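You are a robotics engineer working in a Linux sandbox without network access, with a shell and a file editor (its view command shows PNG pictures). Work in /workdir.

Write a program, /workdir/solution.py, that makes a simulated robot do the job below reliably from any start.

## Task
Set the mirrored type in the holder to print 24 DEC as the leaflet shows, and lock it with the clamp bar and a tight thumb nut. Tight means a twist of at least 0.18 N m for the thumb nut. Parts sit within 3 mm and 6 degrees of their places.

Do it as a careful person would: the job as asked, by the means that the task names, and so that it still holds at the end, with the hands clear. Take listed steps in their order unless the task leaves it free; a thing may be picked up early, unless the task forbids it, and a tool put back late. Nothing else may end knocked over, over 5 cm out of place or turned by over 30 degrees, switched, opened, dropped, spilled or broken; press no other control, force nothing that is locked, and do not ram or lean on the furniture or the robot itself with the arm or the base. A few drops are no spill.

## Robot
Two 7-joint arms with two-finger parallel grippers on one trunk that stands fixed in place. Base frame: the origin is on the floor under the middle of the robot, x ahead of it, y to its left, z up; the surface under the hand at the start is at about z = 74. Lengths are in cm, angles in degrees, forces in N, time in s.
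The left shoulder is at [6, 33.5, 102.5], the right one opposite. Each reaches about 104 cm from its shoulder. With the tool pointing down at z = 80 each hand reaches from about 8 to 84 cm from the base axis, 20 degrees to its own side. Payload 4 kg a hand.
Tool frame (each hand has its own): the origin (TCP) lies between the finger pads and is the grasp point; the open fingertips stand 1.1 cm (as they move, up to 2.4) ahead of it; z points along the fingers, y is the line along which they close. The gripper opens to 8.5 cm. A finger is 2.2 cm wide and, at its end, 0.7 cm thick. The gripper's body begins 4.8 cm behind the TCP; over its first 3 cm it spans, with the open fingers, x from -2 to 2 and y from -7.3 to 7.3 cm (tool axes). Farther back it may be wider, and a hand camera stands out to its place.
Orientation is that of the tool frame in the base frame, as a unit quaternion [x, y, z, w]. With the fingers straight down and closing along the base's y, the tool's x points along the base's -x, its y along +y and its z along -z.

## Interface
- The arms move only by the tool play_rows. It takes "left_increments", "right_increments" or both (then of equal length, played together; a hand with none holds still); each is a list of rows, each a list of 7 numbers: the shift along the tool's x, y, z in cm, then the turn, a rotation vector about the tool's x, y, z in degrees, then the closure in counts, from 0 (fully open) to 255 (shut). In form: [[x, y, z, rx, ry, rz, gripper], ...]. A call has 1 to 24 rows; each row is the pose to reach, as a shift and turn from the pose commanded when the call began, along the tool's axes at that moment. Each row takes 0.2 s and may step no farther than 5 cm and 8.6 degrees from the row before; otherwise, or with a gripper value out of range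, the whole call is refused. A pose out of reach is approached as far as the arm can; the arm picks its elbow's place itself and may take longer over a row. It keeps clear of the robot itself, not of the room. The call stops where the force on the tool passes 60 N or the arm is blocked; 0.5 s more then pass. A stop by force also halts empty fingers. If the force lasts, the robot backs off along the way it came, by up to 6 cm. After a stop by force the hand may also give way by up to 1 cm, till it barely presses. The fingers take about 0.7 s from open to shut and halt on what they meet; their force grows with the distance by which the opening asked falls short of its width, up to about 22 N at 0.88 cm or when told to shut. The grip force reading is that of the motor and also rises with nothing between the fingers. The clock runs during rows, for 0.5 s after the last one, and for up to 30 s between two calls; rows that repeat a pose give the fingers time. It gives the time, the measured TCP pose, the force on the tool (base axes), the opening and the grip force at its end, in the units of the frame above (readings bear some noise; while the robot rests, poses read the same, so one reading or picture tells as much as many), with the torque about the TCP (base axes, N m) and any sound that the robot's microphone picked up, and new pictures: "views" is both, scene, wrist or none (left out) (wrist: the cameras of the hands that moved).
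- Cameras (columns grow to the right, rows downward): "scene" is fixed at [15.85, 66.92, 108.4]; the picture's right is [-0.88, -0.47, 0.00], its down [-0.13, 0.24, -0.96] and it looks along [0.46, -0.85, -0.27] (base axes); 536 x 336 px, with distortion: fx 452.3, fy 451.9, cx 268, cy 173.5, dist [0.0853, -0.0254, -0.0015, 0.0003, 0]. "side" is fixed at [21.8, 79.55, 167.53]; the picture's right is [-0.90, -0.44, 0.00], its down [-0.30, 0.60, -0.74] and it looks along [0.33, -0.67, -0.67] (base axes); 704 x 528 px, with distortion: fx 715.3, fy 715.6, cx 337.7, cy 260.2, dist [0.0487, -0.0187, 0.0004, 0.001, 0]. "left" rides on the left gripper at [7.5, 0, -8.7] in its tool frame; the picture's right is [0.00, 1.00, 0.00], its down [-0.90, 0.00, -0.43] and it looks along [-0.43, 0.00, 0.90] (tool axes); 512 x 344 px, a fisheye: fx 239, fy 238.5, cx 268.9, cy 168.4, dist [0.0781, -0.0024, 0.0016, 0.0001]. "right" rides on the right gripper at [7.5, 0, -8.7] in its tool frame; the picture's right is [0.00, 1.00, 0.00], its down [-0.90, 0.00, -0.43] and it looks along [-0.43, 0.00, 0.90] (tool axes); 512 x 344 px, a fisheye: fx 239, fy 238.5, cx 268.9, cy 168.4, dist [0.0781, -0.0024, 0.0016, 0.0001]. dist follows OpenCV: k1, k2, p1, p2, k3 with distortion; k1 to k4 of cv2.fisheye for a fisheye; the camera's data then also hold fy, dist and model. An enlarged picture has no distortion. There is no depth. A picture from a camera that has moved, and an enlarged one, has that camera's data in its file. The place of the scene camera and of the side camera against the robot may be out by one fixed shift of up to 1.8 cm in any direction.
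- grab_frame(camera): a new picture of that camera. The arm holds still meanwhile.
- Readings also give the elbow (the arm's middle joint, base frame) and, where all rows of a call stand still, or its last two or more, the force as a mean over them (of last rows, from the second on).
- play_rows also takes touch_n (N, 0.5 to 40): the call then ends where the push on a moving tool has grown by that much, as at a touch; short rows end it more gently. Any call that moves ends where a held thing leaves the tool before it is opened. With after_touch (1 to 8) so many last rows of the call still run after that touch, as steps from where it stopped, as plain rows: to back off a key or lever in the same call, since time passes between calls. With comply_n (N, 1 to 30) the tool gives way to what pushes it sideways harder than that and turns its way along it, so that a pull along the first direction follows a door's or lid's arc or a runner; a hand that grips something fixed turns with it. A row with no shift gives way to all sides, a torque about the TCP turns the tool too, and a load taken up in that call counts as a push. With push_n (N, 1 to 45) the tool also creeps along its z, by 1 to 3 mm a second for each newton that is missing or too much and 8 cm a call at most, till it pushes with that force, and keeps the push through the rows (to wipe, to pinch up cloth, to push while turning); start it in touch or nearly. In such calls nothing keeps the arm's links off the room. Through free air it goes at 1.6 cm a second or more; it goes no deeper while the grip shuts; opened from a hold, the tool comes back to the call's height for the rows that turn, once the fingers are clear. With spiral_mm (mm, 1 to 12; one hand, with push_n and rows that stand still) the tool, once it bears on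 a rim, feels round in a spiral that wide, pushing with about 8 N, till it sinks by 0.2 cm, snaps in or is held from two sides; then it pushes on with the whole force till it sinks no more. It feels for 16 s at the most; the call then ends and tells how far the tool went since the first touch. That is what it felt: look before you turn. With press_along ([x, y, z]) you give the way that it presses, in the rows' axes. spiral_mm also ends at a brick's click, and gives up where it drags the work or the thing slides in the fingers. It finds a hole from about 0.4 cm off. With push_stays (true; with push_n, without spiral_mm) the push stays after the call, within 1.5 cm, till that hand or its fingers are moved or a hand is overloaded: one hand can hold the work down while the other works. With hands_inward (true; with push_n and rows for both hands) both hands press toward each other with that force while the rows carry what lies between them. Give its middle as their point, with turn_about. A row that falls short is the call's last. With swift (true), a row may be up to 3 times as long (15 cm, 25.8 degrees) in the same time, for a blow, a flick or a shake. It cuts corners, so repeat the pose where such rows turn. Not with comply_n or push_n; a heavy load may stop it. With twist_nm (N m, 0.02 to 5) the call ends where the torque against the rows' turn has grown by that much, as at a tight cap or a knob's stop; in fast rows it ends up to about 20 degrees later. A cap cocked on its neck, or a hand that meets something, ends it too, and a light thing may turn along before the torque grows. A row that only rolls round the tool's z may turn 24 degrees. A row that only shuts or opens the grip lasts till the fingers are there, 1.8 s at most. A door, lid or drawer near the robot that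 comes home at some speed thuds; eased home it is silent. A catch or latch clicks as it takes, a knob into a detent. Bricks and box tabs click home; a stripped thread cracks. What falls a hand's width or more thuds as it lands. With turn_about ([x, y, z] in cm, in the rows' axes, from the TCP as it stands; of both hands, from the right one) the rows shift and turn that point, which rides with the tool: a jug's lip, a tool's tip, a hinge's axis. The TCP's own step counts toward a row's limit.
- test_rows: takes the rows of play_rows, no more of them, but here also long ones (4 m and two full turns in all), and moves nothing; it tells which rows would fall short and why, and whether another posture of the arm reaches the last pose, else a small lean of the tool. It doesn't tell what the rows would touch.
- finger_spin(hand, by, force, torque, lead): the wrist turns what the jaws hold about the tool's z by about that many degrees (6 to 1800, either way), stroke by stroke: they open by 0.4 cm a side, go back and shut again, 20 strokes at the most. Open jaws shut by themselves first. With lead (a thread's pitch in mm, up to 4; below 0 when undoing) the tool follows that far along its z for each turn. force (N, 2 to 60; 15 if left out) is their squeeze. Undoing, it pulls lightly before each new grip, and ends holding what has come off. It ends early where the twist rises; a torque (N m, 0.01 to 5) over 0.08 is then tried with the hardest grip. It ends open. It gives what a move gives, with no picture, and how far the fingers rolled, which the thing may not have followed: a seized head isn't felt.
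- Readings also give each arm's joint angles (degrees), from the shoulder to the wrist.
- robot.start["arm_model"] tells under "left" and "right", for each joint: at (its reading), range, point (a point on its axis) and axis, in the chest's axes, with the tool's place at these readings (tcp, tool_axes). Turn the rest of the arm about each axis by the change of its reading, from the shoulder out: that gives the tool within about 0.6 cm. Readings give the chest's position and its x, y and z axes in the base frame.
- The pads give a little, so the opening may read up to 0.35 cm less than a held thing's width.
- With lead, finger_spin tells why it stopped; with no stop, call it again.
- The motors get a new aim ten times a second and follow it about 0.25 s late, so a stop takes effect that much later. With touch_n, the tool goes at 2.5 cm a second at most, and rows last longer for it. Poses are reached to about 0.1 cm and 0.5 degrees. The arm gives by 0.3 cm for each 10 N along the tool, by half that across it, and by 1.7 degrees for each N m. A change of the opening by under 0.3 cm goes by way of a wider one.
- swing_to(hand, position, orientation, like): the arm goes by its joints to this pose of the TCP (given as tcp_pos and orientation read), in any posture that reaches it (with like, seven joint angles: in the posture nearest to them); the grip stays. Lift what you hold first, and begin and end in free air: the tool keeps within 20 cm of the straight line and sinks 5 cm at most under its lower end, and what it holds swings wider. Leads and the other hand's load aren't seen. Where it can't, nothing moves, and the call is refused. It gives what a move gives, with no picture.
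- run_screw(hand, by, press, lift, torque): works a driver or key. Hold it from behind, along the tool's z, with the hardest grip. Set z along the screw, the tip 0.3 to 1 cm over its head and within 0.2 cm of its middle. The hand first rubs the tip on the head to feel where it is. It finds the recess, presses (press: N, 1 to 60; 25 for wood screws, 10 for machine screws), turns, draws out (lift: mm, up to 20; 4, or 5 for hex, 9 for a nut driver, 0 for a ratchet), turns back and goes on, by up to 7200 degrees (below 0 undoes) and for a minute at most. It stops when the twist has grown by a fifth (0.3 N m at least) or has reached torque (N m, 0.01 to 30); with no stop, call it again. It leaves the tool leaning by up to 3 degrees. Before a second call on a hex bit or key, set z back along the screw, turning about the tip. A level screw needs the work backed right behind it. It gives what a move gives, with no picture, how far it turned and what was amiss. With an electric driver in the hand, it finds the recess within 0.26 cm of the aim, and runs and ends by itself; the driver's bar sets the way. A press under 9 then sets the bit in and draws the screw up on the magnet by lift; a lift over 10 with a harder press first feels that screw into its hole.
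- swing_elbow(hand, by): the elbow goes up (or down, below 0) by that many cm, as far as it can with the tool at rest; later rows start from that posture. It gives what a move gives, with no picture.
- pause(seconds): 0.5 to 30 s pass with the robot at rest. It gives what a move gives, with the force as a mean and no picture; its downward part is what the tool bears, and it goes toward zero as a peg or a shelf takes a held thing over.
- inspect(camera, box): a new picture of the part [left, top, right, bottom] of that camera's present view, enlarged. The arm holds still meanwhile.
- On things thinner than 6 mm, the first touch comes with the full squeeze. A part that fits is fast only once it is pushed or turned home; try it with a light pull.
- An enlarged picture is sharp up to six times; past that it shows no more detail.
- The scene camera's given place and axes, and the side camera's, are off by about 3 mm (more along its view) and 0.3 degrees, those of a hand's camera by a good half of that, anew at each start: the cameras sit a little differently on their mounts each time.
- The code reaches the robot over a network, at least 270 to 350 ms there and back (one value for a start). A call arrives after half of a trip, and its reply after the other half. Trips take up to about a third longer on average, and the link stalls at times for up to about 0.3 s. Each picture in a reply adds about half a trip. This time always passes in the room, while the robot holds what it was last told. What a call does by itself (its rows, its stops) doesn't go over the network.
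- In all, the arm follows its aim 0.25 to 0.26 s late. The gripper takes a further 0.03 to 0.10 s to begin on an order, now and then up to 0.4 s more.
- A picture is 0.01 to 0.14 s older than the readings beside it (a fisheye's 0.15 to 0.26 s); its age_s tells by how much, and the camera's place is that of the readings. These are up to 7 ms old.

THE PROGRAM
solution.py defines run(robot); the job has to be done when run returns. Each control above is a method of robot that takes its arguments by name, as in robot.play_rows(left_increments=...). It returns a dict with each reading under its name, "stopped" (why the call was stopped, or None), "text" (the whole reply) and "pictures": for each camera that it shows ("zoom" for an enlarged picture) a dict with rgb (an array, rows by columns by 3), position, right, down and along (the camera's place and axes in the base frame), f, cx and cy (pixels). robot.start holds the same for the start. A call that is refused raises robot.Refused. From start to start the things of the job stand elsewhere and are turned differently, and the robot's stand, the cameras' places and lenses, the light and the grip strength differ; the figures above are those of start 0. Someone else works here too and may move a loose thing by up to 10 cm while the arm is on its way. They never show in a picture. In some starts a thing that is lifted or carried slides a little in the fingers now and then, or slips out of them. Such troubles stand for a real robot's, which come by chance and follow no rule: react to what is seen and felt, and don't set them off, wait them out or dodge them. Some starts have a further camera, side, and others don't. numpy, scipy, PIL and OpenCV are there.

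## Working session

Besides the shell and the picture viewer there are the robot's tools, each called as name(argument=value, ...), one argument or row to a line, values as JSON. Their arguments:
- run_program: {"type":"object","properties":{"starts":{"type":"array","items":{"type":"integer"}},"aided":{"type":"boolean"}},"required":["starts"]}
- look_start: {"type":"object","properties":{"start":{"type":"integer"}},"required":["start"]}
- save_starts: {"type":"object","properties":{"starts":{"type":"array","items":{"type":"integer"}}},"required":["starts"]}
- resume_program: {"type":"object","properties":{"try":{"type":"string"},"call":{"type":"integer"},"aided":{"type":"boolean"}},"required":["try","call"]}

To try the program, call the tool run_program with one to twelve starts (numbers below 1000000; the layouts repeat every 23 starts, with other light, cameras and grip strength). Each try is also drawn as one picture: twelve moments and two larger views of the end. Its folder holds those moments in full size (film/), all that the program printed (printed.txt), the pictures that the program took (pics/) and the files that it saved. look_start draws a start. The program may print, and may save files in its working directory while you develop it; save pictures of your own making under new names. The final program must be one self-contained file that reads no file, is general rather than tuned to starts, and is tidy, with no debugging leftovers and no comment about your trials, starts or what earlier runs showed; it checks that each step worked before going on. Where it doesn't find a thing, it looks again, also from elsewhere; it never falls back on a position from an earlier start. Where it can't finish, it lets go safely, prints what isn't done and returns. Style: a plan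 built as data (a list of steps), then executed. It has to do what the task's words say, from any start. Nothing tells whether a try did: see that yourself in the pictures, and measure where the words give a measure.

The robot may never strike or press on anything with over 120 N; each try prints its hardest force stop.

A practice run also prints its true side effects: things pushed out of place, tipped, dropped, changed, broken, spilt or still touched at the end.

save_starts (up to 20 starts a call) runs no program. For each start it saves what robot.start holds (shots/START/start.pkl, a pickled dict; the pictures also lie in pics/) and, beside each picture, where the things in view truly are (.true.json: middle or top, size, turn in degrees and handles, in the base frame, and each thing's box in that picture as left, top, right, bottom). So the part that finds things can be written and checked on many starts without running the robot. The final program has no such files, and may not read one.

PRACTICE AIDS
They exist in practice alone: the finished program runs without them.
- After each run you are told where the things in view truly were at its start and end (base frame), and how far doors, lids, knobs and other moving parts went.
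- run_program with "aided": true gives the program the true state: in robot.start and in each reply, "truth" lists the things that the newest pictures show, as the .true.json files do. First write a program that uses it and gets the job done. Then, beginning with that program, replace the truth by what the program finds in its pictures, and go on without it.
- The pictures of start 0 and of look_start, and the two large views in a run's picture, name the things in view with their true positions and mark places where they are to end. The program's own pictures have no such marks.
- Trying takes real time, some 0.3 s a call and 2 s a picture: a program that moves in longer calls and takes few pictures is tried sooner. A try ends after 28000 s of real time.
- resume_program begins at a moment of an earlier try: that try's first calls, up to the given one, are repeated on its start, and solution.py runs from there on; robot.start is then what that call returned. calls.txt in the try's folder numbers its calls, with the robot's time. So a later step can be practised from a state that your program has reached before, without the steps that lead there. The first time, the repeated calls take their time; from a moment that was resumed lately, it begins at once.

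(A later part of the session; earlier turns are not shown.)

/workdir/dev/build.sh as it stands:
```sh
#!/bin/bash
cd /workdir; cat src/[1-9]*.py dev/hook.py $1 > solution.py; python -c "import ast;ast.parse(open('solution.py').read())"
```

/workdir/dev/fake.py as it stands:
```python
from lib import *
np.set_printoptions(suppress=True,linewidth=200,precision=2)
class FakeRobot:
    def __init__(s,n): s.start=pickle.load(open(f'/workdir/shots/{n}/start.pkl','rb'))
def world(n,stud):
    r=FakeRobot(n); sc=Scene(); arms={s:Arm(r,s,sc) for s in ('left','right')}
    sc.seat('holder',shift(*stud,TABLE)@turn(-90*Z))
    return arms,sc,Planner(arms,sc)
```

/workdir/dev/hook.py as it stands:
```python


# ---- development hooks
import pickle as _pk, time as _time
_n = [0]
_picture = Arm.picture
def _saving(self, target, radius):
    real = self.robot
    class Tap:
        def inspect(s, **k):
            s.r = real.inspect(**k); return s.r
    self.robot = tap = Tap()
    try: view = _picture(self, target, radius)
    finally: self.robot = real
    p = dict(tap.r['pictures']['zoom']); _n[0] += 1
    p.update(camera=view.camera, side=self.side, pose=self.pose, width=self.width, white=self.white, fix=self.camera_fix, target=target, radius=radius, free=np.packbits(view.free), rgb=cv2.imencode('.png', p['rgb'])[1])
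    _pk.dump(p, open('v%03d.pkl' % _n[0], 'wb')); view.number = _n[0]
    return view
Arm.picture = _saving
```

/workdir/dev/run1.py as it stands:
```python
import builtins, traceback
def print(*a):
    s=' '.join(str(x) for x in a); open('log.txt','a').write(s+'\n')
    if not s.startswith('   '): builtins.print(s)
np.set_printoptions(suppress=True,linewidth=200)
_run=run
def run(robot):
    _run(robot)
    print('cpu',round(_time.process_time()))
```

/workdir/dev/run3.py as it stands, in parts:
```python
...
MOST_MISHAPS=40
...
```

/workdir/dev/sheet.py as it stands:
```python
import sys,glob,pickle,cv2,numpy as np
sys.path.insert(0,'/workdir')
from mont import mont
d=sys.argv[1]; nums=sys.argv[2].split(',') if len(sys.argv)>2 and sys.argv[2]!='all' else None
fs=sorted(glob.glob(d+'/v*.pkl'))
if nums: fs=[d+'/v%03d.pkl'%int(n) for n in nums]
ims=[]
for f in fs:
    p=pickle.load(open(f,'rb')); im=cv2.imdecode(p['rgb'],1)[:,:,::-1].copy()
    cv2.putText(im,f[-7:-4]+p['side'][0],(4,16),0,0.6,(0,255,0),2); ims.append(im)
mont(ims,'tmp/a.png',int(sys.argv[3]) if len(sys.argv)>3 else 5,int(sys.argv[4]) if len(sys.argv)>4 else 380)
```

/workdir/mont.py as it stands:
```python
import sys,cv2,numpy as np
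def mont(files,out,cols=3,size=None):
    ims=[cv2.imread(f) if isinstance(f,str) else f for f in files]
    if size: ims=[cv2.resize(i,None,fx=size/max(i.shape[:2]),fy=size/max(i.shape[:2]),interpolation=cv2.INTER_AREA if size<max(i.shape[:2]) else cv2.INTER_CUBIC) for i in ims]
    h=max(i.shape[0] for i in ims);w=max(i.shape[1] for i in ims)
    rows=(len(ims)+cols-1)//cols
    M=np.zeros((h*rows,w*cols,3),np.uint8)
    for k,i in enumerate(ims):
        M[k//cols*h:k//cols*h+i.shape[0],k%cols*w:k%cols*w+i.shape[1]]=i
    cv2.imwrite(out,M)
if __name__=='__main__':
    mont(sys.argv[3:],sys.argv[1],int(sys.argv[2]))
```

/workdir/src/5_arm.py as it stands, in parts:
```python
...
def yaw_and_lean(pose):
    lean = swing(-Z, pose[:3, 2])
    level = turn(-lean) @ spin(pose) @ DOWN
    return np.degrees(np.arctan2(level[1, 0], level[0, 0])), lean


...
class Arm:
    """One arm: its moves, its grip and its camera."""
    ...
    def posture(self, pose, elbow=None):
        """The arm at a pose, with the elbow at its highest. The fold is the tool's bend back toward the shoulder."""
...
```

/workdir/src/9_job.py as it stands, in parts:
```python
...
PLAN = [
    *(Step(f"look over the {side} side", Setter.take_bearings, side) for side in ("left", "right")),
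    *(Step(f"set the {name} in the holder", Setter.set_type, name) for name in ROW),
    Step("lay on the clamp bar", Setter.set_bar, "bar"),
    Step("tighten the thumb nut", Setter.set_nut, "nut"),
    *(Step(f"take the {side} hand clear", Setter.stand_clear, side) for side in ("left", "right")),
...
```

run_program(
  starts=[70,50,54,57],
)

```text
start 70: the program ran to its end; ended at 2585 s after 1099 calls; force stops 0; side effects: none; picture: runs/027_start70/film.png
truly, at the start (base frame, cm): letter c block middle [67.0, 43.4, 75.5], turned 176.0 degrees; letter d block middle [40.8, 29.3, 75.5], turned 154.0 degrees; letter e block middle [73.6, 30.4, 75.5], turned 23.0 degrees; figure two block middle [49.4, 5.7, 75.5], turned 62.0 degrees; blank spacer middle [63.4, -22.8, 75.6], turned 129.0 degrees; figure four block middle [53.6, -21.9, 76.1], turned -127.0 degrees; clamp bar middle [69.5, 17.0, 74.5], turned 134.0 degrees; thumb nut middle [72.8, 5.7, 75.3], turned 4.0 degrees; letter a block middle [55.3, 31.5, 76.1], turned -88.0 degrees; figure five block middle [55.3, -6.5, 76.1], turned -87.0 degrees; letter n block middle [55.3, 43.5, 76.1], turned -87.0 degrees; figure six block middle [61.9, -15.5, 76.1], turned -85.0 degrees
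truly, at the end (base frame, cm): letter c block middle [58.8, 18.0, 77.1], turned -90.0 degrees; letter d block middle [58.8, 13.6, 77.1], turned -90.0 degrees; letter e block middle [58.8, 15.8, 77.1], turned -90.0 degrees; figure two block middle [58.8, 6.9, 77.1], turned -90.0 degrees; blank spacer middle [58.8, 11.3, 76.8], turned -90.0 degrees; figure four block middle [58.8, 9.1, 77.1], turned -90.0 degrees; clamp bar middle [61.7, 12.5, 77.1], turned 90.0 degrees; thumb nut middle [61.7, 12.5, 79.0], turned 90.0 degrees; letter n block middle [55.3, 43.5, 76.1], turned -87.0 degrees; letter a block middle [55.3, 31.5, 76.1], turned -88.0 degrees; figure six block middle [61.9, -15.5, 76.1], turned -85.0 degrees; figure five block middle [55.3, -6.5, 76.1], turned -87.0 degrees
Could not set the 2 in the holder: 2 slipped out of the fingers.
Could not set the 4 in the holder: the right arm stopped on its way: stopped in row 2 (right hand): the held thing left the tool; the commanded pose is now the measured one.
DROP E [-5.5 -1.2  6. ]
Could not set the E in the holder: E slipped out of the fingers.
DROP bar [2.4 0.9 7. ]
Could not lay on the clamp bar: bar slipped out of the fingers.
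DROP bar [ 2.2 -0.9  7.4]
Could not lay on the clamp bar: bar slipped out of the fingers.
DROP bar [ 0.  -0.9  7.8]
Could not lay on the clamp bar: bar slipped out of the fingers.
DROP bar [ 1.2 -0.8  7.6]
Could not lay on the clamp bar: bar slipped out of the fingers.
Could not lay on the clamp bar: bar slipped out of the fingers.
Could not tighten the thumb nut: nut is not to be seen.
Could not tighten the thumb nut: nut is not to be seen.
DROP nut [ 1.1 -2.   6.2]
Could not tighten the thumb nut: nut slipped out of the fingers.
DROP nut [ 0.5 -0.4  6. ]
Could not tighten the thumb nut: nut slipped out of the fingers.
Done: the type is set and locked.
cpu 593

start 50: the program ran to its end; ended at 1854 s after 793 calls; force stops 0; side effects: none; picture: runs/027_start50/film.png
truly, at the start (base frame, cm): letter c block middle [69.1, 18.4, 76.1], turned -51.0 degrees; letter d block middle [58.7, 24.6, 75.1], turned 137.0 degrees; letter e block middle [75.1, 25.2, 76.1], turned -16.0 degrees; figure two block middle [64.7, -33.9, 76.1], turned 68.0 degrees; blank spacer middle [71.5, -22.0, 75.5], turned -89.0 degrees; figure four block middle [55.6, -15.3, 75.5], turned 68.0 degrees; clamp bar middle [80.5, -4.6, 74.5], turned -80.0 degrees; thumb nut middle [73.7, -43.1, 75.3], turned -14.0 degrees; figure five block middle [65.3, -26.5, 76.1], turned -87.0 degrees; figure six block middle [71.9, -35.5, 76.1], turned -85.0 degrees; letter n block middle [65.3, 23.5, 76.1], turned -87.0 degrees; letter a block middle [65.3, 11.5, 76.1], turned -88.0 degrees
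truly, at the end (base frame, cm): letter c block middle [68.8, -2.0, 77.1], turned -90.0 degrees; letter d block middle [68.8, -6.5, 77.1], turned -90.0 degrees; letter e block middle [68.8, -4.2, 77.1], turned -90.0 degrees; figure two block middle [68.8, -13.1, 77.1], turned -90.0 degrees; blank spacer middle [68.8, -8.7, 76.8], turned -90.0 degrees; figure four block middle [68.8, -10.9, 77.1], turned -90.0 degrees; clamp bar middle [71.7, -7.5, 77.1], turned -90.0 degrees; thumb nut middle [71.7, -7.5, 79.0], turned 117.0 degrees; figure five block middle [65.3, -26.5, 76.1], turned -87.0 degrees; letter n block middle [65.3, 23.5, 76.1], turned -87.0 degrees; figure six block middle [71.9, -35.5, 76.1], turned -85.0 degrees; letter a block middle [65.3, 11.5, 76.1], turned -88.0 degrees
DROP E [-11.8  -1.    6.1]
Could not set the E in the holder: E slipped out of the fingers.
DROP bar [-1.8 -4.8  6.9]
Could not lay on the clamp bar: bar slipped out of the fingers.
DROP bar [ 1.2 -2.8  6.1]
Could not lay on the clamp bar: bar slipped out of the fingers.
DROP bar [-1.  -2.5  6.1]
Could not lay on the clamp bar: bar slipped out of the fingers.
DROP bar [ 1.1 -2.3  7.2]
Could not lay on the clamp bar: bar slipped out of the fingers.
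DROP nut [0.7 0.2 5.9]
Could not tighten the thumb nut: nut slipped out of the fingers.
DROP nut [-0.5 -1.   6. ]
Could not tighten the thumb nut: nut slipped out of the fingers.
Done: the type is set and locked.
cpu 324

start 54: the program ran to its end; ended at 2034 s after 853 calls; force stops 0; side effects: none; picture: runs/027_start54/film.png
truly, at the start (base frame, cm): letter c block middle [59.1, -13.5, 75.5], turned 34.0 degrees; letter d block middle [45.1, 21.7, 75.5], turned 75.0 degrees; letter e block middle [66.2, 17.6, 76.1], turned -151.0 degrees; figure two block middle [60.4, -30.3, 76.1], turned 37.0 degrees; blank spacer middle [79.9, -20.8, 75.2], turned -11.0 degrees; figure four block middle [62.7, -35.7, 76.1], turned -92.0 degrees; clamp bar middle [49.8, 4.2, 74.5], turned 142.0 degrees; thumb nut middle [73.8, -13.7, 75.3], turned -152.0 degrees; letter n block middle [60.3, 28.5, 76.1], turned -87.0 degrees; letter a block middle [60.3, 16.5, 76.1], turned -88.0 degrees; figure five block middle [60.3, -21.5, 76.1], turned -87.0 degrees; figure six block middle [66.9, -30.5, 76.1], turned -85.0 degrees
truly, at the end (base frame, cm): letter c block middle [63.8, 3.1, 77.1], turned -90.0 degrees; letter d block middle [63.8, -1.4, 77.1], turned -90.0 degrees; letter e block middle [63.8, 0.9, 77.1], turned -90.0 degrees; figure two block middle [63.8, -8.1, 77.1], turned -90.0 degrees; blank spacer middle [63.8, -3.6, 76.8], turned -90.0 degrees; figure four block middle [63.8, -5.9, 77.1], turned -90.0 degrees; clamp bar middle [66.7, -2.6, 77.1], turned -90.0 degrees; thumb nut middle [66.7, -2.5, 79.0], turned -147.0 degrees; letter n block middle [60.3, 28.5, 76.1], turned -87.0 degrees; figure five block middle [60.3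, -21.5, 76.1], turned -87.0 degrees; figure six block middle [66.9, -30.5, 76.1], turned -85.0 degrees; letter a block middle [60.3, 16.5, 76.1], turned -88.0 degrees
Could not set the spacer in the holder: no hand gets at spacer.
DROP E [-6.8 -2.9  6.3]
Could not set the E in the holder: E slipped out of the fingers.
DROP bar [ 1.6 -0.8  6.3]
Could not lay on the clamp bar: bar slipped out of the fingers.
DROP bar [-0.3 -5.4  7.5]
Could not lay on the clamp bar: bar slipped out of the fingers.
DROP bar [ 0.5 -3.   6.6]
Could not lay on the clamp bar: bar slipped out of the fingers.
DROP bar [ 1.  -1.7  6.8]
Could not lay on the clamp bar: bar slipped out of the fingers.
Could not lay on the clamp bar: the right arm stopped on its way: stopped in row 8 (right hand): the held thing left the tool; the commanded pose is now the measured one.
DROP nut [1.1 0.8 6. ]
Could not tighten the thumb nut: nut slipped out of the fingers.
DROP nut [-0.6  0.3  6.2]
Could not tighten the thumb nut: nut slipped out of the fingers.
Done: the type is set and locked.
cpu 472

start 57: the program ran to its end; ended at 286 s after 142 calls; force stops 0; side effects: none; picture: runs/027_start57/film.png
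truly, at the start (base frame, cm): letter c block middle [51.8, 3.8, 75.5], turned 93.0 degrees; letter d block middle [60.2, 29.5, 76.1], turned 141.0 degrees; letter e block middle [51.3, 23.4, 75.5], turned 83.0 degrees; figure two block middle [49.6, -11.6, 75.9], turned -61.0 degrees; blank spacer middle [71.3, -0.9, 75.2], turned -41.0 degrees; figure four block middle [49.5, -19.2, 75.9], turned 86.0 degrees; clamp bar middle [70.5, 19.9, 74.5], turned -86.0 degrees; thumb nut middle [46.9, 9.1, 75.3], turned 34.0 degrees; letter a block middle [55.3, 31.5, 76.1], turned -88.0 degrees; figure five block middle [55.3, -6.5, 76.1], turned -87.0 degrees; letter n block middle [55.3, 43.5, 76.1], turned -87.0 degrees; figure six block middle [61.9, -15.5, 76.1], turned -85.0 degrees
truly, at the end (base frame, cm): letter c block middle [51.8, 3.8, 75.5], turned 93.0 degrees; letter d block middle [60.2, 29.5, 76.1], turned 141.0 degrees; letter e block middle [51.3, 23.4, 75.5], turned 83.0 degrees; figure two block middle [49.6, -11.6, 75.9], turned -61.0 degrees; blank spacer middle [71.3, -0.9, 75.2], turned -41.0 degrees; figure four block middle [49.5, -19.2, 75.9], turned 86.0 degrees; clamp bar middle [70.5, 19.9, 74.5], turned -86.0 degrees; thumb nut middle [46.9, 9.1, 75.3], turned 34.0 degrees; letter n block middle [55.3, 43.5, 76.1], turned -87.0 degrees; letter a block middle [55.3, 31.5, 76.1], turned -88.0 degrees; figure six block middle [61.9, -15.5, 76.1], turned -85.0 degrees; figure five block middle [55.3, -6.5, 76.1], turned -87.0 degrees
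Could not look over the left side: the left arm stopped on its way: the pose is out of reach.
Could not look over the left side: the left arm stopped on its way: the pose is out of reach.
Could not look over the left side: the left arm stopped on its way: the pose is out of reach.
Could not look over the left side: the left arm stopped on its way: the pose is out of reach.
Could not look over the left side: the left arm stopped on its way: the pose is out of reach.
Could not look over the left side: the left arm stopped on its way: the pose is out of reach.
Not done: look over the left side; look over the right side; set the 2 in the holder; set the 4 in the holder; set the spacer in the holder; set the D in the holder; set the E in the holder; set the C in the holder; lay on the clamp bar; tighten the thumb nut; take the left hand clear; take the right hand clear.
cpu 21
```

```bash
cd /workdir; cat runs/027_start57/log.txt | cut -c1-150 | head -40; head -60 runs/027_start57/calls.txt | cut -c1-200
```

```text
   seen 2 leaflet [86.1 14.6 87.6] [ 50. -46. -75.] 0.84 0.78
Could not look over the left side: the left arm stopped on its way: the pose is out of reach.
   seen 4 holder [60.1 12.6 76.6] 0.85 1.0
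   holder [61.68 12.51 74.  ] [  0.     0.   -90.02] fix [ 0.24 -0.23  0.34] [ 0.11 -0.08 -0.03] 0.77
Could not look over the left side: the left arm stopped on its way: the pose is out of reach.
   holder [61.67 12.49 74.  ] [ -0.    -0.   -89.94] fix [-0.05  0.03  0.01] [ 0.06  0.12 -0.05] 0.8
Could not look over the left side: the left arm stopped on its way: the pose is out of reach.
   holder [61.67 12.49 74.  ] [ -0.    -0.   -90.05] fix [ 0.02 -0.02  0.03] [-0.   -0.06  0.09] 0.8
Could not look over the left side: the left arm stopped on its way: the pose is out of reach.
   holder [61.68 12.48 74.  ] [ -0.    -0.   -90.12] fix [-0.01  0.   -0.  ] [-0.01  0.01  0.09] 0.8
Could not look over the left side: the left arm stopped on its way: the pose is out of reach.
   holder [61.67 12.49 74.  ] [ -0.    -0.   -90.23] fix [ 0.05 -0.03  0.  ] [-0.06 -0.12  0.1 ] 0.81
Could not look over the left side: the left arm stopped on its way: the pose is out of reach.
Not done: look over the left side; look over the right side; set the 2 in the holder; set the 4 in the holder; set the spacer in the holder; set the D
cpu 21
1 3.6 s play_rows
2 6.2 s swing_elbow
3 9.3 s play_rows
4 10.7 s swing_elbow
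5 10.9 s inspect
6 14.3 s play_rows
7 14.6 s inspect
8 17.5 s play_rows
9 18.8 s play_rows
10 22.4 s swing_to
11 23.9 s play_rows
12 25.1 s play_rows
13 26.1 s play_rows
14 27.4 s play_rows
15 30.0 s play_rows
16 31.8 s swing_elbow
17 32.1 s inspect
18 35.3 s play_rows
19 36.4 s swing_elbow
20 36.7 s inspect
21 40.0 s play_rows
22 42.2 s swing_elbow
23 42.5 s inspect
24 45.2 s play_rows
25 46.8 s swing_elbow
26 47.1 s inspect
27 50.6 s play_rows
28 51.8 s swing_elbow
29 52.1 s inspect
30 56.1 s play_rows
31 57.3 s swing_elbow
32 57.6 s inspect
33 60.2 s play_rows
34 61.3 s swing_elbow
35 61.6 s inspect
36 65.0 s play_rows
37 67.0 s play_rows
38 79.2 s swing_to
39 80.7 s play_rows
40 81.9 s play_rows
41 83.0 s play_rows
42 84.2 s play_rows
43 86.9 s play_rows
44 88.7 s swing_elbow
45 89.0 s inspect
46 92.0 s play_rows
47 93.2 s swing_elbow
48 93.6 s inspect
49 96.6 s play_rows
50 98.3 s swing_elbow
51 98.6 s inspect
52 102.1 s play_rows
53 103.3 s swing_elbow
54 103.6 s inspect
55 107.7 s play_rows
56 108.9 s swing_elbow
57 109.3 s inspect
58 111.9 s play_rows
59 113.1 s swing_elbow
60 113.4 s inspect
```

```bash
cd /workdir && grep -v -e glyph -e settle -e feed -e firm/ -e 'in hand' -e shut runs/027_start54/log.txt | cut -c1-150 | grep -B8 -A14 "no hand gets"; echo ======; grep -v -e glyph -e settle -e feed -e firm/ -e 'in hand' -e shut runs/027_start70/log.txt | cut -c1-150 | grep -n -e nut -e DROP -e Could -e 'pick bar' -e 'measure bar'
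```

```text
   seen 39 spacer [ 62.2 -11.7  75.2] 0.47 1.0
   measure 2 40 [ 60.4  -30.25  76.05] moved [ 0.03  0.02 -0.06] [1. 0. 0.] q 0.87 1.0
   pick 2 right final tool [0.   0.   3.69] lean 0 cost 0 open 4.4 yaw 38 [  56.   49.   49. -145.] 0.5
   seat 2 45 [-0.03 -0.05 -0.07] [0.1 0.5 0.3] miss 0.08 q 0.85 1.0
   measure 4 47 [ 62.71 -35.75  76.13] moved [-0.01  0.    0.01] [0. 0. 0.] q 0.88 1.0
   pick 4 right final tool [-0.25  0.    3.69] lean 0 cost 2 open 4.4 yaw -91 [57. 50. 50. 91.] 0.5
   seat 4 52 [-0.05  0.05  0.01] [0.3 0.4 0.1] miss 0.06 q 0.86 1.0
   on holder spacer 54 [67.   4.4 75.4] [-0.02  0.01 -1.  ] 0.74 1.0
Could not set the spacer in the holder: no hand gets at spacer.
   seen 59 spacer [66.2  6.6 75.3] 0.45 1.0
   on holder spacer 60 [65.   4.5 80.4] [-0.34  0.03 -0.94] 0.22 1.0
   seen 69 A [60.3 16.5 76.1] 0.8 1.0
   seen 77 spacer [ 79.9 -20.8  75.2] 0.8 1.0
   seat 2 81 [-0.07 -0.02 -0.01] [-0.2  0.1  0.1] miss 0.07 q 0.87 0.84
   seat 4 81 [-0.07  0.07 -0.01] [0. 0. 0.] miss 0.07 q 0.9 0.54
   measure spacer 83 [ 79.85 -20.78  75.13] moved [-0.01 -0.03 -0.07] [-1.  2. -0.] q 0.86 1.0
   measure spacer 86 [ 79.85 -20.76  75.09] moved [-0.01  0.03 -0.03] [0. 0. 0.] q 0.82 1.0
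   pick spacer right stage tool [-0.07  0.    3.71] lean 8 cost 2 open 4.4 yaw 169 [ 72.  77.  77. -22.] 0.5
   measure spacer 90 [43.99 -3.03 75.08] moved [-0.02  0.02 -0.03] [-0.  2.  0.] q 0.78 1.0
   pick spacer right final tool [-0.25  0.    3.69] lean 0 cost 2 open 4.4 yaw 169 [ 50.  41.  41. -46.] 0.5
   seat spacer 95 [-0.09  0.02 -0.02] [0.2 0.4 0.1] miss 0.09 q 0.91 0.48
   measure D 97 [45.05 21.66 75.48] moved [-0.04  0.01 -0.02] [0. 0. 0.] q 0.89 1.0
   pick D left final tool [-0.25  0.    3.69] lean 0 cost 2 open 4.4 yaw 75 [ 42.  30.  30. -87.] 0.5
======
4:   seen 10 nut [72.8  5.7 75.4] 0.8 1.0
25:Could not set the 2 in the holder: 2 slipped out of the fingers.
38:Could not set the 4 in the holder: the right arm stopped on its way: stopped in row 2 (right hand): the held thing left the tool; the commanded pose i
53:DROP E [-5.5 -1.2  6. ]
54:Could not set the E in the holder: E slipped out of the fingers.
80:   measure bar 134 [69.52 16.96 74.58] moved [0.01 0.02 0.03] [ 2. -1. -0.] q 0.88 1.0
81:   pick bar left final tool [1.2  0.   2.57] lean 0 cost 2 open 5.779999999999999 yaw -45 [ 66.  65.  65. 148.] 0.5
82:DROP bar [2.4 0.9 7. ]
83:Could not lay on the clamp bar: bar slipped out of the fingers.
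86:   measure bar 142 [66.14 10.18 76.72] moved [0.   0.02 0.07] [-0. -0. -0.] q 0.95 1.0
87:   measure bar 145 [66.16 10.19 76.68] moved [ 0.02  0.   -0.04] [-0.  0. -0.] q 0.95 1.0
88:   pick bar left stage tool [-0.27  0.    2.88] lean 24 cost 2 open 5.779999999999999 yaw 11 [  64.   59.   58. -146.] 0.5
101:   measure bar 153 [40.96 -0.03 74.54] moved [-0.01 -0.03  0.01] [0. 1. 0.] q 0.88 1.0
102:   pick bar left final tool [1.2  0.   2.57] lean 0 cost 2 open 5.779999999999999 yaw 11 [  48.   37.   37. -124.] 0.5
103:DROP bar [ 2.2 -0.9  7.4]
104:Could not lay on the clamp bar: bar slipped out of the fingers.
119:   measure bar 165 [66.73  8.88 76.37] moved [-0.02 -0.03  0.14] [-0.  1.  0.] q 0.87 0.99
120:   measure bar 168 [66.74  8.92 76.48] moved [0.01 0.03 0.1 ] [ 1. -2.  0.] q 0.88 0.9
121:   pick bar left final tool [0.59 0.   2.82] lean 16 cost 2 open 5.779999999999999 yaw 168 [67. 67. 67.  6.] 0.5
122:DROP bar [ 0.  -0.9  7.8]
123:Could not lay on the clamp bar: bar slipped out of the fingers.
138:   measure bar 180 [69.04  9.39 75.95] moved [ 0.03 -0.01  0.09] [-1. -1.  0.] q 0.88 0.98
139:   measure bar 183 [68.99  9.41 76.09] moved [-0.05  0.02  0.14] [ 0. -1. -0.] q 0.9 0.93
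140:   pick bar left final tool [0.59 0.   2.82] lean 16 cost 2 open 5.779999999999999 yaw 166 [67. 65. 65.  4.] 0.5
141:DROP bar [ 1.2 -0.8  7.6]
142:Could not lay on the clamp bar: bar slipped out of the fingers.
157:   measure bar 195 [68.03  8.43 76.17] moved [-0.    0.01  0.16] [-1.  0.  0.] q 0.91 0.94
158:   measure bar 198 [68.04  8.46 76.23] moved [0.   0.03 0.06] [-3. -2. -0.] q 0.93 0.85
159:   pick bar left final tool [0.59 0.   2.82] lean 16 cost 2 open 5.779999999999999 yaw 164 [67. 66. 66.  6.] 0.5
160:Could not lay on the clamp bar: bar slipped out of the fingers.
176:   measure bar 211 [68.5   8.95 76.11] moved [ 0.   -0.01  0.18] [-3. -0. -0.] q 0.91 1.0
177:   measure bar 214 [68.49  8.95 76.13] moved [-0.01  0.    0.03] [ 2. -1.  0.] q 0.91 1.0
178:   pick bar left final tool [0.59 0.   2.82] lean 16 cost 2 open 5.779999999999999 yaw 160 [67. 65. 65. -3.] 0.5
180:   seen 224 nut [77.   5.6 75.4] 0.35 1.0
186:   seen 242 nut [77.   5.3 75.5] 0.39 1.0
187:   seen 247 nut [77.1  4.9 75.4] 0.39 0.89
190:Could not tighten the thumb nut: nut is not to be seen.
191:   seen 262 nut [77.3  4.5 75.4] 0.34 1.0
197:   seen 280 nut [76.8  5.  75.5] 0.39 1.0
198:   seen 285 nut [77.1  5.  75.4] 0.39 0.89
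204:Could not tighten the thumb nut: nut is not to be seen.
205:   seen 303 nut [77.3  4.5 75.4] 0.34 1.0
212:   seen 323 nut [77.   5.3 75.5] 0.39 1.0
213:   seen 328 nut [77.   5.2 75.5] 0.47 0.83
214:   seen 333 nut [77.3  5.2 75.5] 0.41 1.0
216:   measure nut 332 [76.87  5.19 75.87] moved [-0.17  0.01  0.38] [-168.   21.   40.] q 0.67 1.0
217:   measure nut 335 [76.9   5.23 75.79] moved [ 0.03  0.04 -0.08] [ 0. -0.  1.] q 0.7 1.0
218:   pick nut left stage tool [-0.64 -0.58 -0.25] lean 160 cost 31.516809515866832 open 4.954275105338319 yaw 163 [69. 57. 49. 26.] 2.1
220:   measure nut 339 [46.98  2.28 75.35] moved [-0.05 -0.65 -0.47] [11. 40. 85.] q 0.73 1.0
221:   pick nut left stage tool [ 1.24  0.   -0.09] lean 150 cost 18 open 4.7 yaw 89 [ 63.  79.  68. -34.] 0.5
222:   measure nut 343 [44.05 -2.95 75.33] moved [0.04 0.04 0.02] [ 0. -0.  0.] q 0.75 1.0
223:   pick nut left stage tool [1.63 0.   3.07] lean 58 cost 6 open 4.7 yaw 58 [ 59.  68.  53. -44.] 0.5
224:   measure nut 347 [47.1   2.97 75.32] moved [ 0.1  -0.05  0.05] [ 6.  2. -0.] q 0.71 1.0
225:   measure nut 350 [47.01  2.97 75.31] moved [-0.09  0.   -0.01] [-4. -2. -0.] q 0.81 1.0
226:   pick nut left final tool [0.   0.   3.53] lean 0 cost 0 open 4.7 yaw 178 [51. 39. 39. 34.] 0.5
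227:DROP nut [ 1.1 -2.   6.2]
228:Could not tighten the thumb nut: nut slipped out of the fingers.
229:   seen 354 nut [67.1 17.1 75.2] 0.75 1.0
230:   measure nut 355 [67.18 17.12 75.15] moved [ 0.04  0.01 -0.05] [-0.  1.  0.] q 0.76 1.0
231:   measure nut 358 [67.21 17.14 75.17] moved [0.03 0.02 0.02] [0. 0. 0.] q 0.77 1.0
232:   pick nut left stage tool [-1.54  0.    3.59] lean 45 cost 12 open 4.7 yaw 161 [ 52.  20.  20. -11.] 0.5
233:   measure nut 362 [47.01  3.06 75.31] moved [-0.04  0.03 -0.03] [ 2. -2. -1.] q 0.82 1.0
234:   pick nut left final tool [0.   0.   3.53] lean 0 cost 0 open 4.7 yaw 71 [ 53.  46.  46. -70.] 0.5
235:DROP nut [ 0.5 -0.4  6. ]
236:Could not tighten the thumb nut: nut slipped out of the fingers.
237:   seen 366 nut [58.7 11.  77. ] 0.55 1.0
238:   on holder nut 368 [59.1 11.3 79.3] [ 0.52  0.86 -0.  ] 0.63 1.0
239:   on holder nut 371 [59.1 11.3 79.4] [ 0.56 -0.83 -0.01] 0.66 1.0
240:   measure nut 374 [59.12 11.38 79.36] moved [ 0.03  0.06 -0.02] [0. 2. 8.] q 0.7 1.0
241:   pick nut right stage tool [-2.1   0.    3.36] lean 58 cost 18 open 4.7 yaw 4 [ 58.  39.  27. 100.] 0.5
242:   measure nut 378 [46.96  3.02 75.3 ] moved [-0.08  0.05 -0.03] [ 2.  3. -3.] q 0.82 1.0
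243:   pick nut left final tool [0.   0.   3.53] lean 0 cost 0 open 4.7 yaw 91 [ 53.  46.  46. -50.] 0.5
244:   measure nut 382 [61.72 12.45 79.59] moved [ 0.08 -0.08  0.02] [0. 4. 0.] q 0.79 1.0
249:   seat nut 385 [-0.03  0.02 -0.01] [-0.  0.  0.] miss 0.03 q 0.65 1.0
```

```bash
cd /workdir && python dev/sheet.py runs/027_start70 224,242,247,328,332,334 3 450; cat > dev/run7.py <<'E'
_play=Arm.play
def _p(self,poses,**how):
    real=self.robot
    class Tap:
        def play_rows(s,**k):
            s.r=real.play_rows(**k); print('   joints',s.r[self.side+'_joint angles']); return s.r
    self.robot=t=Tap()
    try: out=_play(self,poses,**how)
    finally: self.robot=real
    if out:
        print('STOP',out,t.r['text'][:900])
        for p in poses: print('   ',p[:3,3].round(1),round(yaw_and_lean(p)[0]),yaw_and_lean(p)[1].round(),np.round(self.posture(p)[:4]))
        p=self.pose; print('   at',p[:3,3].round(1),round(yaw_and_lean(p)[0]),yaw_and_lean(p)[1].round(),np.round(self.posture(p,self.elbow)[:4]))
    return out
Arm.play=_p
PLAN[1:]=[]; MOST_MISHAPS=2
E
dev/build.sh "dev/run1.py dev/run7.py"
```

```text
(no output)
```

View /workdir/tmp/a.png

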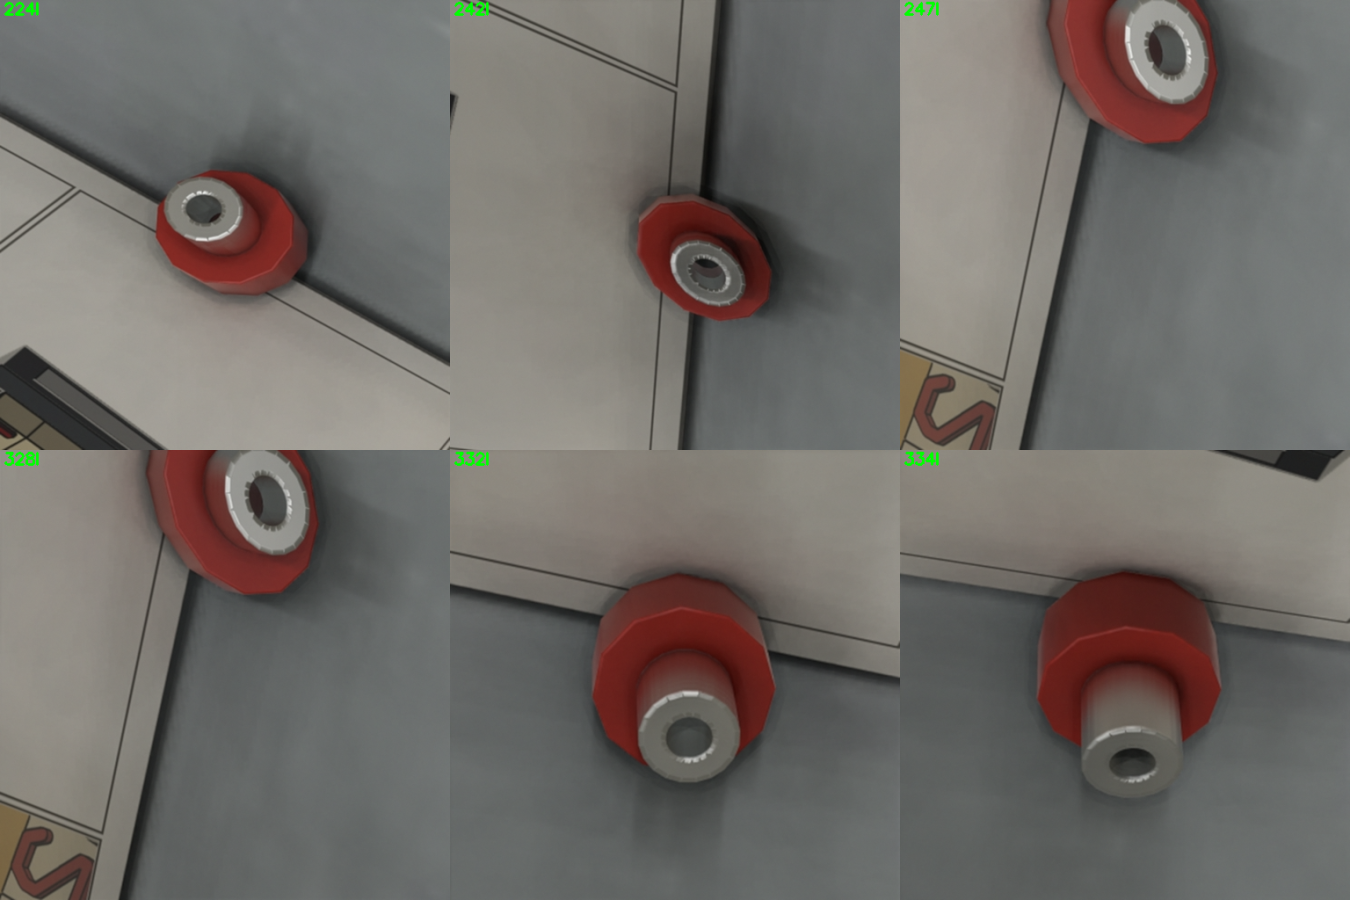

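run_program(
  starts=[57],
)

```text
start 57: the program ran to its end; ended at 82 s after 42 calls; force stops 0; side effects: none; picture: runs/028_start57/film.png
truly, at the start (base frame, cm): letter c block middle [51.8, 3.8, 75.5], turned 93.0 degrees; letter d block middle [60.2, 29.5, 76.1], turned 141.0 degrees; letter e block middle [51.3, 23.4, 75.5], turned 83.0 degrees; figure two block middle [49.6, -11.6, 75.9], turned -61.0 degrees; blank spacer middle [71.3, -0.9, 75.2], turned -41.0 degrees; figure four block middle [49.5, -19.2, 75.9], turned 86.0 degrees; clamp bar middle [70.5, 19.9, 74.5], turned -86.0 degrees; thumb nut middle [46.9, 9.1, 75.3], turned 34.0 degrees; letter a block middle [55.3, 31.5, 76.1], turned -88.0 degrees; figure five block middle [55.3, -6.5, 76.1], turned -87.0 degrees; letter n block middle [55.3, 43.5, 76.1], turned -87.0 degrees; figure six block middle [61.9, -15.5, 76.1], turned -85.0 degrees
truly, at the end (base frame, cm): letter c block middle [51.8, 3.8, 75.5], turned 93.0 degrees; letter d block middle [60.2, 29.5, 76.1], turned 141.0 degrees; letter e block middle [51.3, 23.4, 75.5], turned 83.0 degrees; figure two block middle [49.6, -11.6, 75.9], turned -61.0 degrees; blank spacer middle [71.3, -0.9, 75.2], turned -41.0 degrees; figure four block middle [49.5, -19.2, 75.9], turned 86.0 degrees; clamp bar middle [70.5, 19.9, 74.5], turned -86.0 degrees; thumb nut middle [46.9, 9.1, 75.3], turned 34.0 degrees; letter n block middle [55.3, 43.5, 76.1], turned -87.0 degrees; letter a block middle [55.3, 31.5, 76.1], turned -88.0 degrees; figure six block middle [61.9, -15.5, 76.1], turned -85.0 degrees; figure five block middle [55.3, -6.5, 76.1], turned -87.0 degrees
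9]
right_orientation: [0.706, 0.708, 0.001, -0.001]
right_ft_force: [-1.1, 0.8, -0.1]
right_wrist_torque: [0.0, 0.0, 0.02]
right_gripper_width: 8.51
right_grip_force: 0.0
right_joint angles: [-15.9, 11.0, -9.3, 103.3, 1.9, 65.8, 96.1]
right_elbow: [13.54, -35.6, 143.96]
left joints allow a turn about the tool's z of: [90.0, -260.0]
chest position: [0.01, -0.0, 102.47]
chest axes: [[1.0, 0.0, 0.0], [0.0, 1
Could not look over the left side: the left arm stopped on its way: the pose is out of reach.
STOP the pose is out of reach t: 62.8
left_tcp_pos: [62.0, 8.34, 88.39]
left_orientation: [0.709, 0.705, -0.002, 0.0]
left_ft_force: [-0.3, 0.0, 0.2]
left_wrist_torque: [0.02, -0.02, 0.0]
left_gripper_width: 8.53
left_grip_force: 0.0
left_joint angles: [175.2, -71.7, 94.4, 62.7, 71.5, 94.5, -147.7]
left_elbow: [45.63, 35.12, 116.55]
left hand out of reach, approached as far as the arm can: row 4 (row 4: joint 1 at its end (1 is at the shoulder); short by 3.0 cm and 0.0 degrees)
right_tcp_pos: [42.11, -37.99, 99.99]
right_orientation: [0.706, 0.708, 0.001, -0.001]
right_ft_force: [-0.6, 0.1, 0.6]
right_wrist_torque: [-0.01, 0.01, 0.01]
right_gripper_width: 8.51
right_grip_force: 0.1
right_joint angles: [-15.9, 11.0, -9.3, 103.3, 1.9, 65.8, 96.1]
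right_elbow: [13.54, -35.6, 143.96]
left joints allow a turn about the tool's z of: [320.0, -20.0]
chest position: [0.01, -0.0, 102.47]
chest axes: [[1.0, 0.0, 0.0], [0.0, 1.0
STOP the pose is out of reach t: 65.1
left_tcp_pos: [61.96, 8.65, 91.22]
left_orientation: [0.707, 0.708, -0.002, 0.001]
left_ft_force: [-0.1, 0.4, 0.5]
left_wrist_torque: [-0.01, -0.05, -0.01]
left_gripper_width: 8.53
left_grip_force: 0.1
left_joint angles: [175.4, -69.4, 93.8, 60.8, 69.9, 96.7, -146.9]
left_elbow: [45.06, 34.89, 118.14]
left hand out of reach, approached as far as the arm can: row 7 (row 7: joint 1 at its end (1 is at the shoulder); short by 0.5 cm and 1.0 degrees)
right_tcp_pos: [42.1, -37.99, 99.99]
right_orientation: [0.706, 0.708, 0.001, -0.001]
right_ft_force: [0.1, -0.8, 0.2]
right_wrist_torque: [-0.02, -0.02, 0.0]
right_gripper_width: 8.51
right_grip_force: 0.0
right_joint angles: [-15.9, 11.1, -9.3, 103.3, 1.9, 65.8, 96.1]
right_elbow: [13.54, -35.6, 143.96]
left joints allow a turn about the tool's z of: [320.0, -20.0]
chest position: [0.01, -0.0, 102.47]
chest axes: [[1.0, 0.0, 0.0], [0.0
Could not look over the left side: the left arm stopped on its way: the pose is out of reach.
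Not done: look over the left side.
cpu 5
```

```bash
cd /workdir && grep -E "^   |STOP|Could|out of reach" runs/028_start57/log.txt | cut -c1-190 | head -90; cd dev; python -c "
from fake import *
r=FakeRobot(3).start
for s in ('left','right'):
  m=r['arm_model'][s]
  for k in m: print(s,k,m[k])
"
```

```text
   joints [-15.9, 11.0, -9.3, 103.3, 1.8, 65.8, 96.1]
   joints [169.7, -41.5, 132.5, 77.0, 30.7, 74.6, 121.9]
   joints [161.4, -22.8, 127.2, 93.8, 30.2, 46.6, 96.3]
   seen 2 leaflet [86.1 14.6 87.6] [ 50. -46. -75.] 0.88 0.77
   joints [175.3, -58.6, 101.5, 56.5, 61.9, 91.2, 89.2]
STOP the pose is out of reach t: 16.8
left hand out of reach, approached as far as the arm can: row 4 (row 4: joint 1 at its end (1 is at the shoulder); short by 0.7 cm and 1.0 degrees)
    [ 58.7  12.6 105.1] 40 [-10. -26.   0.] [  51.   43.   43. -118.]
    [ 60.9  11.1 103.1] 40 [ -7. -20.   0.] [  56.   53.   53. -118.]
    [ 63.2   9.7 101.2] 40 [ -5. -13.   0.] [  61.   64.   64. -117.]
    [65.5  8.3 99.2] 40 [-2. -7.  0.] [  66.   77.   77. -117.]
    [67.7  6.8 97.2] 40 [ 0. -0.  0.] [  71.   95.   85. -117.]
    [67.7  6.8 97.2] 40 [ 0. -0.  0.] [  71.   95.   85. -117.]
   at [65.   8.7 99.5] 40 [-3. -8.  0.] [ 65.  92.  29. -88.]
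   joints [175.4, -59.6, 98.1, 55.8, 64.8, 93.4, 88.6]
Could not look over the left side: the left arm stopped on its way: the pose is out of reach.
   joints [115.1, -21.6, 107.6, 105.2, 22.1, 69.4, 75.4]
   joints [115.1, -21.6, 107.6, 105.2, 22.1, 69.4, 75.4]
   joints [115.1, -21.6, 107.6, 105.2, 22.1, 69.4, 75.4]
   joints [115.1, -21.6, 107.6, 105.2, 22.1, 69.4, 75.4]
   joints [154.2, -34.6, 121.2, 95.4, 31.6, 68.3, 49.1]
   joints [175.3, -64.4, 92.9, 57.0, 66.5, 101.4, 36.1]
   seen 4 holder [60.1 12.6 76.6] 0.85 1.0
   joints [165.9, -73.8, 95.9, 78.3, 73.0, 87.9, 37.1]
   joints [166.0, -41.8, 131.9, 75.9, 30.7, 75.5, 46.0]
   joints [174.0, -46.6, 133.0, 80.4, 34.7, 68.2, -34.6]
   joints [175.3, -48.9, 124.6, 68.1, 39.0, 81.1, -115.6]
   joints [175.4, -55.3, 132.4, 76.8, 41.4, 65.9, -137.0]
   holder [61.68 12.5  74.  ] [ -0.    -0.   -90.13] fix [ 0.18 -0.22  0.34] [0.15 0.04 0.12] 0.81
   joints [175.2, -71.7, 94.4, 62.7, 71.5, 94.5, -147.7]
STOP the pose is out of reach t: 62.8
left hand out of reach, approached as far as the arm can: row 4 (row 4: joint 1 at its end (1 is at the shoulder); short by 3.0 cm and 0.0 degrees)
    [59.9 12.  83.6] -90 [-0.  0.  0.] [ 59.  58.  58. 111.]
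    [61.1 10.1 85.9] -90 [-0.  0.  0.] [ 61.  64.  64. 112.]
    [62.4  8.2 88.2] -90 [-0.  0.  0.] [ 63.  69.  69. 114.]
    [63.6  6.3 90.6] -90 [-0.  0.  0.] [ 66.  76.  76. 115.]
    [64.8  4.4 92.9] -90 [-0.  0.  0.] [ 68.  83.  83. 116.]
    [66.   2.5 95.2] -90 [-0.  0.  0.] [ 71.  92.  88. 117.]
    [66.   2.5 95.2] -90 [-0.  0.  0.] [ 71.  92.  88. 117.]
   at [62.   8.3 88.4] -90 [-0.  0.  0.] [ 63.  95.  20. 148.]
   joints [175.4, -69.4, 93.8, 60.8, 69.9, 96.7, -146.9]
STOP the pose is out of reach t: 65.1
left hand out of reach, approached as far as the arm can: row 7 (row 7: joint 1 at its end (1 is at the shoulder); short by 0.5 cm and 1.0 degrees)
    [62.   8.3 88.9] -90 [-0.  0.  0.] [ 63.  70.  70. 114.]
    [62.   8.3 89.4] -90 [-0.  0.  0.] [ 63.  70.  70. 114.]
    [62.   8.3 89.8] -90 [-0.  0.  0.] [ 63.  71.  71. 114.]
    [62.   8.3 90.3] -90 [-0.  0.  0.] [ 64.  72.  72. 114.]
    [62.   8.3 90.8] -90 [-0.  0.  0.] [ 64.  72.  72. 114.]
    [62.   8.3 91.3] -90 [-0.  0.  0.] [ 64.  73.  73. 114.]
    [62.   8.3 91.8] -90 [-0.  0.  0.] [ 64.  74.  74. 114.]
    [62.   8.3 92.3] -90 [-0.  0.  0.] [ 64.  75.  75. 114.]
    [62.   8.3 92.7] -90 [-0.  0.  0.] [ 64.  75.  75. 114.]
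    [62.   8.3 93.2] -90 [-0.  0.  0.] [ 64.  76.  76. 114.]
    [62.   8.3 93.7] -90 [-0.  0.  0.] [ 65.  77.  77. 114.]
    [62.   8.3 94.2] -90 [-0.  0.  0.] [ 65.  77.  77. 114.]
    [62.   8.3 94.7] -90 [-0.  0.  0.] [ 65.  78.  78. 114.]
    [62.   8.3 95.2] -90 [-0.  0.  0.] [ 65.  79.  79. 114.]
    [62.   8.3 95.6] -90 [-0.  0.  0.] [ 65.  80.  80. 114.]
    [62.   8.3 96.1] -90 [-0.  0.  0.] [ 65.  80.  80. 114.]
    [62.   8.3 96.6] -90 [-0.  0.  0.] [ 66.  81.  81. 114.]
    [62.   8.3 97.1] -90 [-0.  0.  0.] [ 66.  82.  82. 114.]
    [62.   8.3 97.6] -90 [-0.  0.  0.] [ 66.  83.  83. 114.]
    [62.   8.3 98.1] -90 [-0.  0.  0.] [ 66.  84.  84. 114.]
    [62.   8.3 98.5] -90 [-0.  0.  0.] [ 66.  84.  84. 114.]
    [62.   8.3 99. ] -90 [-0.  0.  0.] [ 67.  85.  85. 114.]
    [62.   8.3 99.5] -90 [-0.  0.  0.] [ 67.  86.  86. 114.]
    [ 62.    8.3 100. ] -90 [-0.  0.  0.] [ 67.  87.  87. 114.]
   at [62.   8.6 91.2] -90 [-0.  0.  0.] [ 64.  97.  21. 147.]
Could not look over the left side: the left arm stopped on its way: the pose is out of reach.
   joints [114.8, -21.9, 107.2, 105.2, 22.1, 69.4, 75.3]
   joints [114.8, -21.9, 107.2, 105.2, 22.1, 69.4, 75.3]
   joints [114.8, -21.9, 107.2, 105.2, 22.1, 69.4, 75.3]
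   joints [114.8, -21.9, 107.2, 105.2, 22.1, 69.4, 75.3]
left at [-37.76, 28.97, -68.7, 90.95, 27.36, 79.0, 146.14]
left range [[-175.0, 175.0], [-126.0, 126.0], [-175.0, 175.0], [2.0, 145.0], [-175.0, 175.0], [-117.0, 117.0], [-175.0, 175.0]]
left point [[6.0, 33.0, -12.84], [5.67, 33.42, 0.0], [13.34, 40.17, 18.41], [21.12, 45.9, 37.1], [37.85, 34.01, 33.42], [46.47, 28.2, 31.4], [46.47, 28.18, 14.65]]
left axis [[0.0, 0.0, -1.0], [-0.6123, 0.7906, 0.0], [0.3829, 0.2965, 0.8749], [0.422, 0.7863, -0.4512], [0.8153, -0.5468, -0.1905], [0.557, 0.8305, -0.0001], [0.0002, -0.0002, -1.0]]
left slides [False, False, False, False, False, False, False]
left tcp [46.47, 28.18, 0.45]
left tool_axes [[-1.0, -0.0002, -0.0002], [-0.0002, 1.0, -0.0002], [0.0002, -0.0002, -1.0]]
right at [-2.88, 20.63, -41.85, 85.4, 13.84, 79.23, 140.29]
right range [[-175.0, 175.0], [-126.0, 126.0], [-175.0, 175.0], [2.0, 145.0], [-175.0, 175.0], [-117.0, 117.0], [-175.0, 175.0]]
right point [[6.0, -33.0, -12.84], [5.97, -33.54, 0.0], [13.34, -34.55, 19.69], [20.37, -34.43, 39.53], [35.75, -20.85, 35.79], [43.74, -14.18, 33.81], [43.74, -14.17, 17.07]]
right axis [[0.0, 0.0, 1.0], [0.0503, 0.9987, 0.0], [-0.3519, 0.0177, -0.9359], [-0.5861, 0.7754, 0.235], [-0.7557, -0.6278, 0.1866], [-0.639, 0.7692, 0.0], [-0.0002, -0.0002, 1.0]]
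right slides [False, False, False, False, False, False, False]
right tcp [43.74, -14.16, 2.86]
right tool_axes [[-1.0, -0.0002, -0.0002], [-0.0002, 1.0, 0.0002], [0.0002, 0.0002, -1.0]]
```

save_starts(
  starts=[57,92,93,94,95,96,97,98,99,100,101,102,103,115,116,117,118,119,120,121],
)

```text
shots/57: start.pkl, pics/000_scene.true.json, pics/000_right.true.json, pics/000_left.true.json, pics/000_side.true.json
shots/92: start.pkl, pics/000_scene.true.json, pics/000_right.true.json, pics/000_left.true.json, pics/000_side.true.json
shots/93: start.pkl, pics/000_scene.true.json, pics/000_right.true.json, pics/000_left.true.json, pics/000_side.true.json
shots/94: start.pkl, pics/000_scene.true.json, pics/000_right.true.json, pics/000_left.true.json, pics/000_side.true.json
shots/95: start.pkl, pics/000_scene.true.json, pics/000_right.true.json, pics/000_left.true.json, pics/000_side.true.json
shots/96: start.pkl, pics/000_scene.true.json, pics/000_right.true.json, pics/000_left.true.json, pics/000_side.true.json
shots/97: start.pkl, pics/000_scene.true.json, pics/000_right.true.json, pics/000_left.true.json, pics/000_side.true.json
shots/98: start.pkl, pics/000_scene.true.json, pics/000_right.true.json, pics/000_left.true.json, pics/000_side.true.json
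shots/99: start.pkl, pics/000_scene.true.json, pics/000_right.true.json, pics/000_left.true.json, pics/000_side.true.json
shots/100: start.pkl, pics/000_scene.true.json, pics/000_right.true.json, pics/000_left.true.json, pics/000_side.true.json
shots/101: start.pkl, pics/000_scene.true.json, pics/000_right.true.json, pics/000_left.true.json, pics/000_side.true.json
shots/102: start.pkl, pics/000_scene.true.json, pics/000_right.true.json, pics/000_left.true.json, pics/000_side.true.json
shots/103: start.pkl, pics/000_scene.true.json, pics/000_right.true.json, pics/000_left.true.json, pics/000_side.true.json
shots/115: start.pkl, pics/000_scene.true.json, pics/000_right.true.json, pics/000_left.true.json, pics/000_side.true.json
shots/116: start.pkl, pics/000_scene.true.json, pics/000_right.true.json, pics/000_left.true.json, pics/000_side.true.json
shots/117: start.pkl, pics/000_scene.true.json, pics/000_right.true.json, pics/000_left.true.json, pics/000_side.true.json
shots/118: start.pkl, pics/000_scene.true.json, pics/000_right.true.json, pics/000_left.true.json, pics/000_side.true.json
shots/119: start.pkl, pics/000_scene.true.json, pics/000_right.true.json, pics/000_left.true.json, pics/000_side.true.json
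shots/120: start.pkl, pics/000_scene.true.json, pics/000_right.true.json, pics/000_left.true.json, pics/000_side.true.json
shots/121: start.pkl, pics/000_scene.true.json, pics/000_right.true.json, pics/000_left.true.json, pics/000_side.true.json
```

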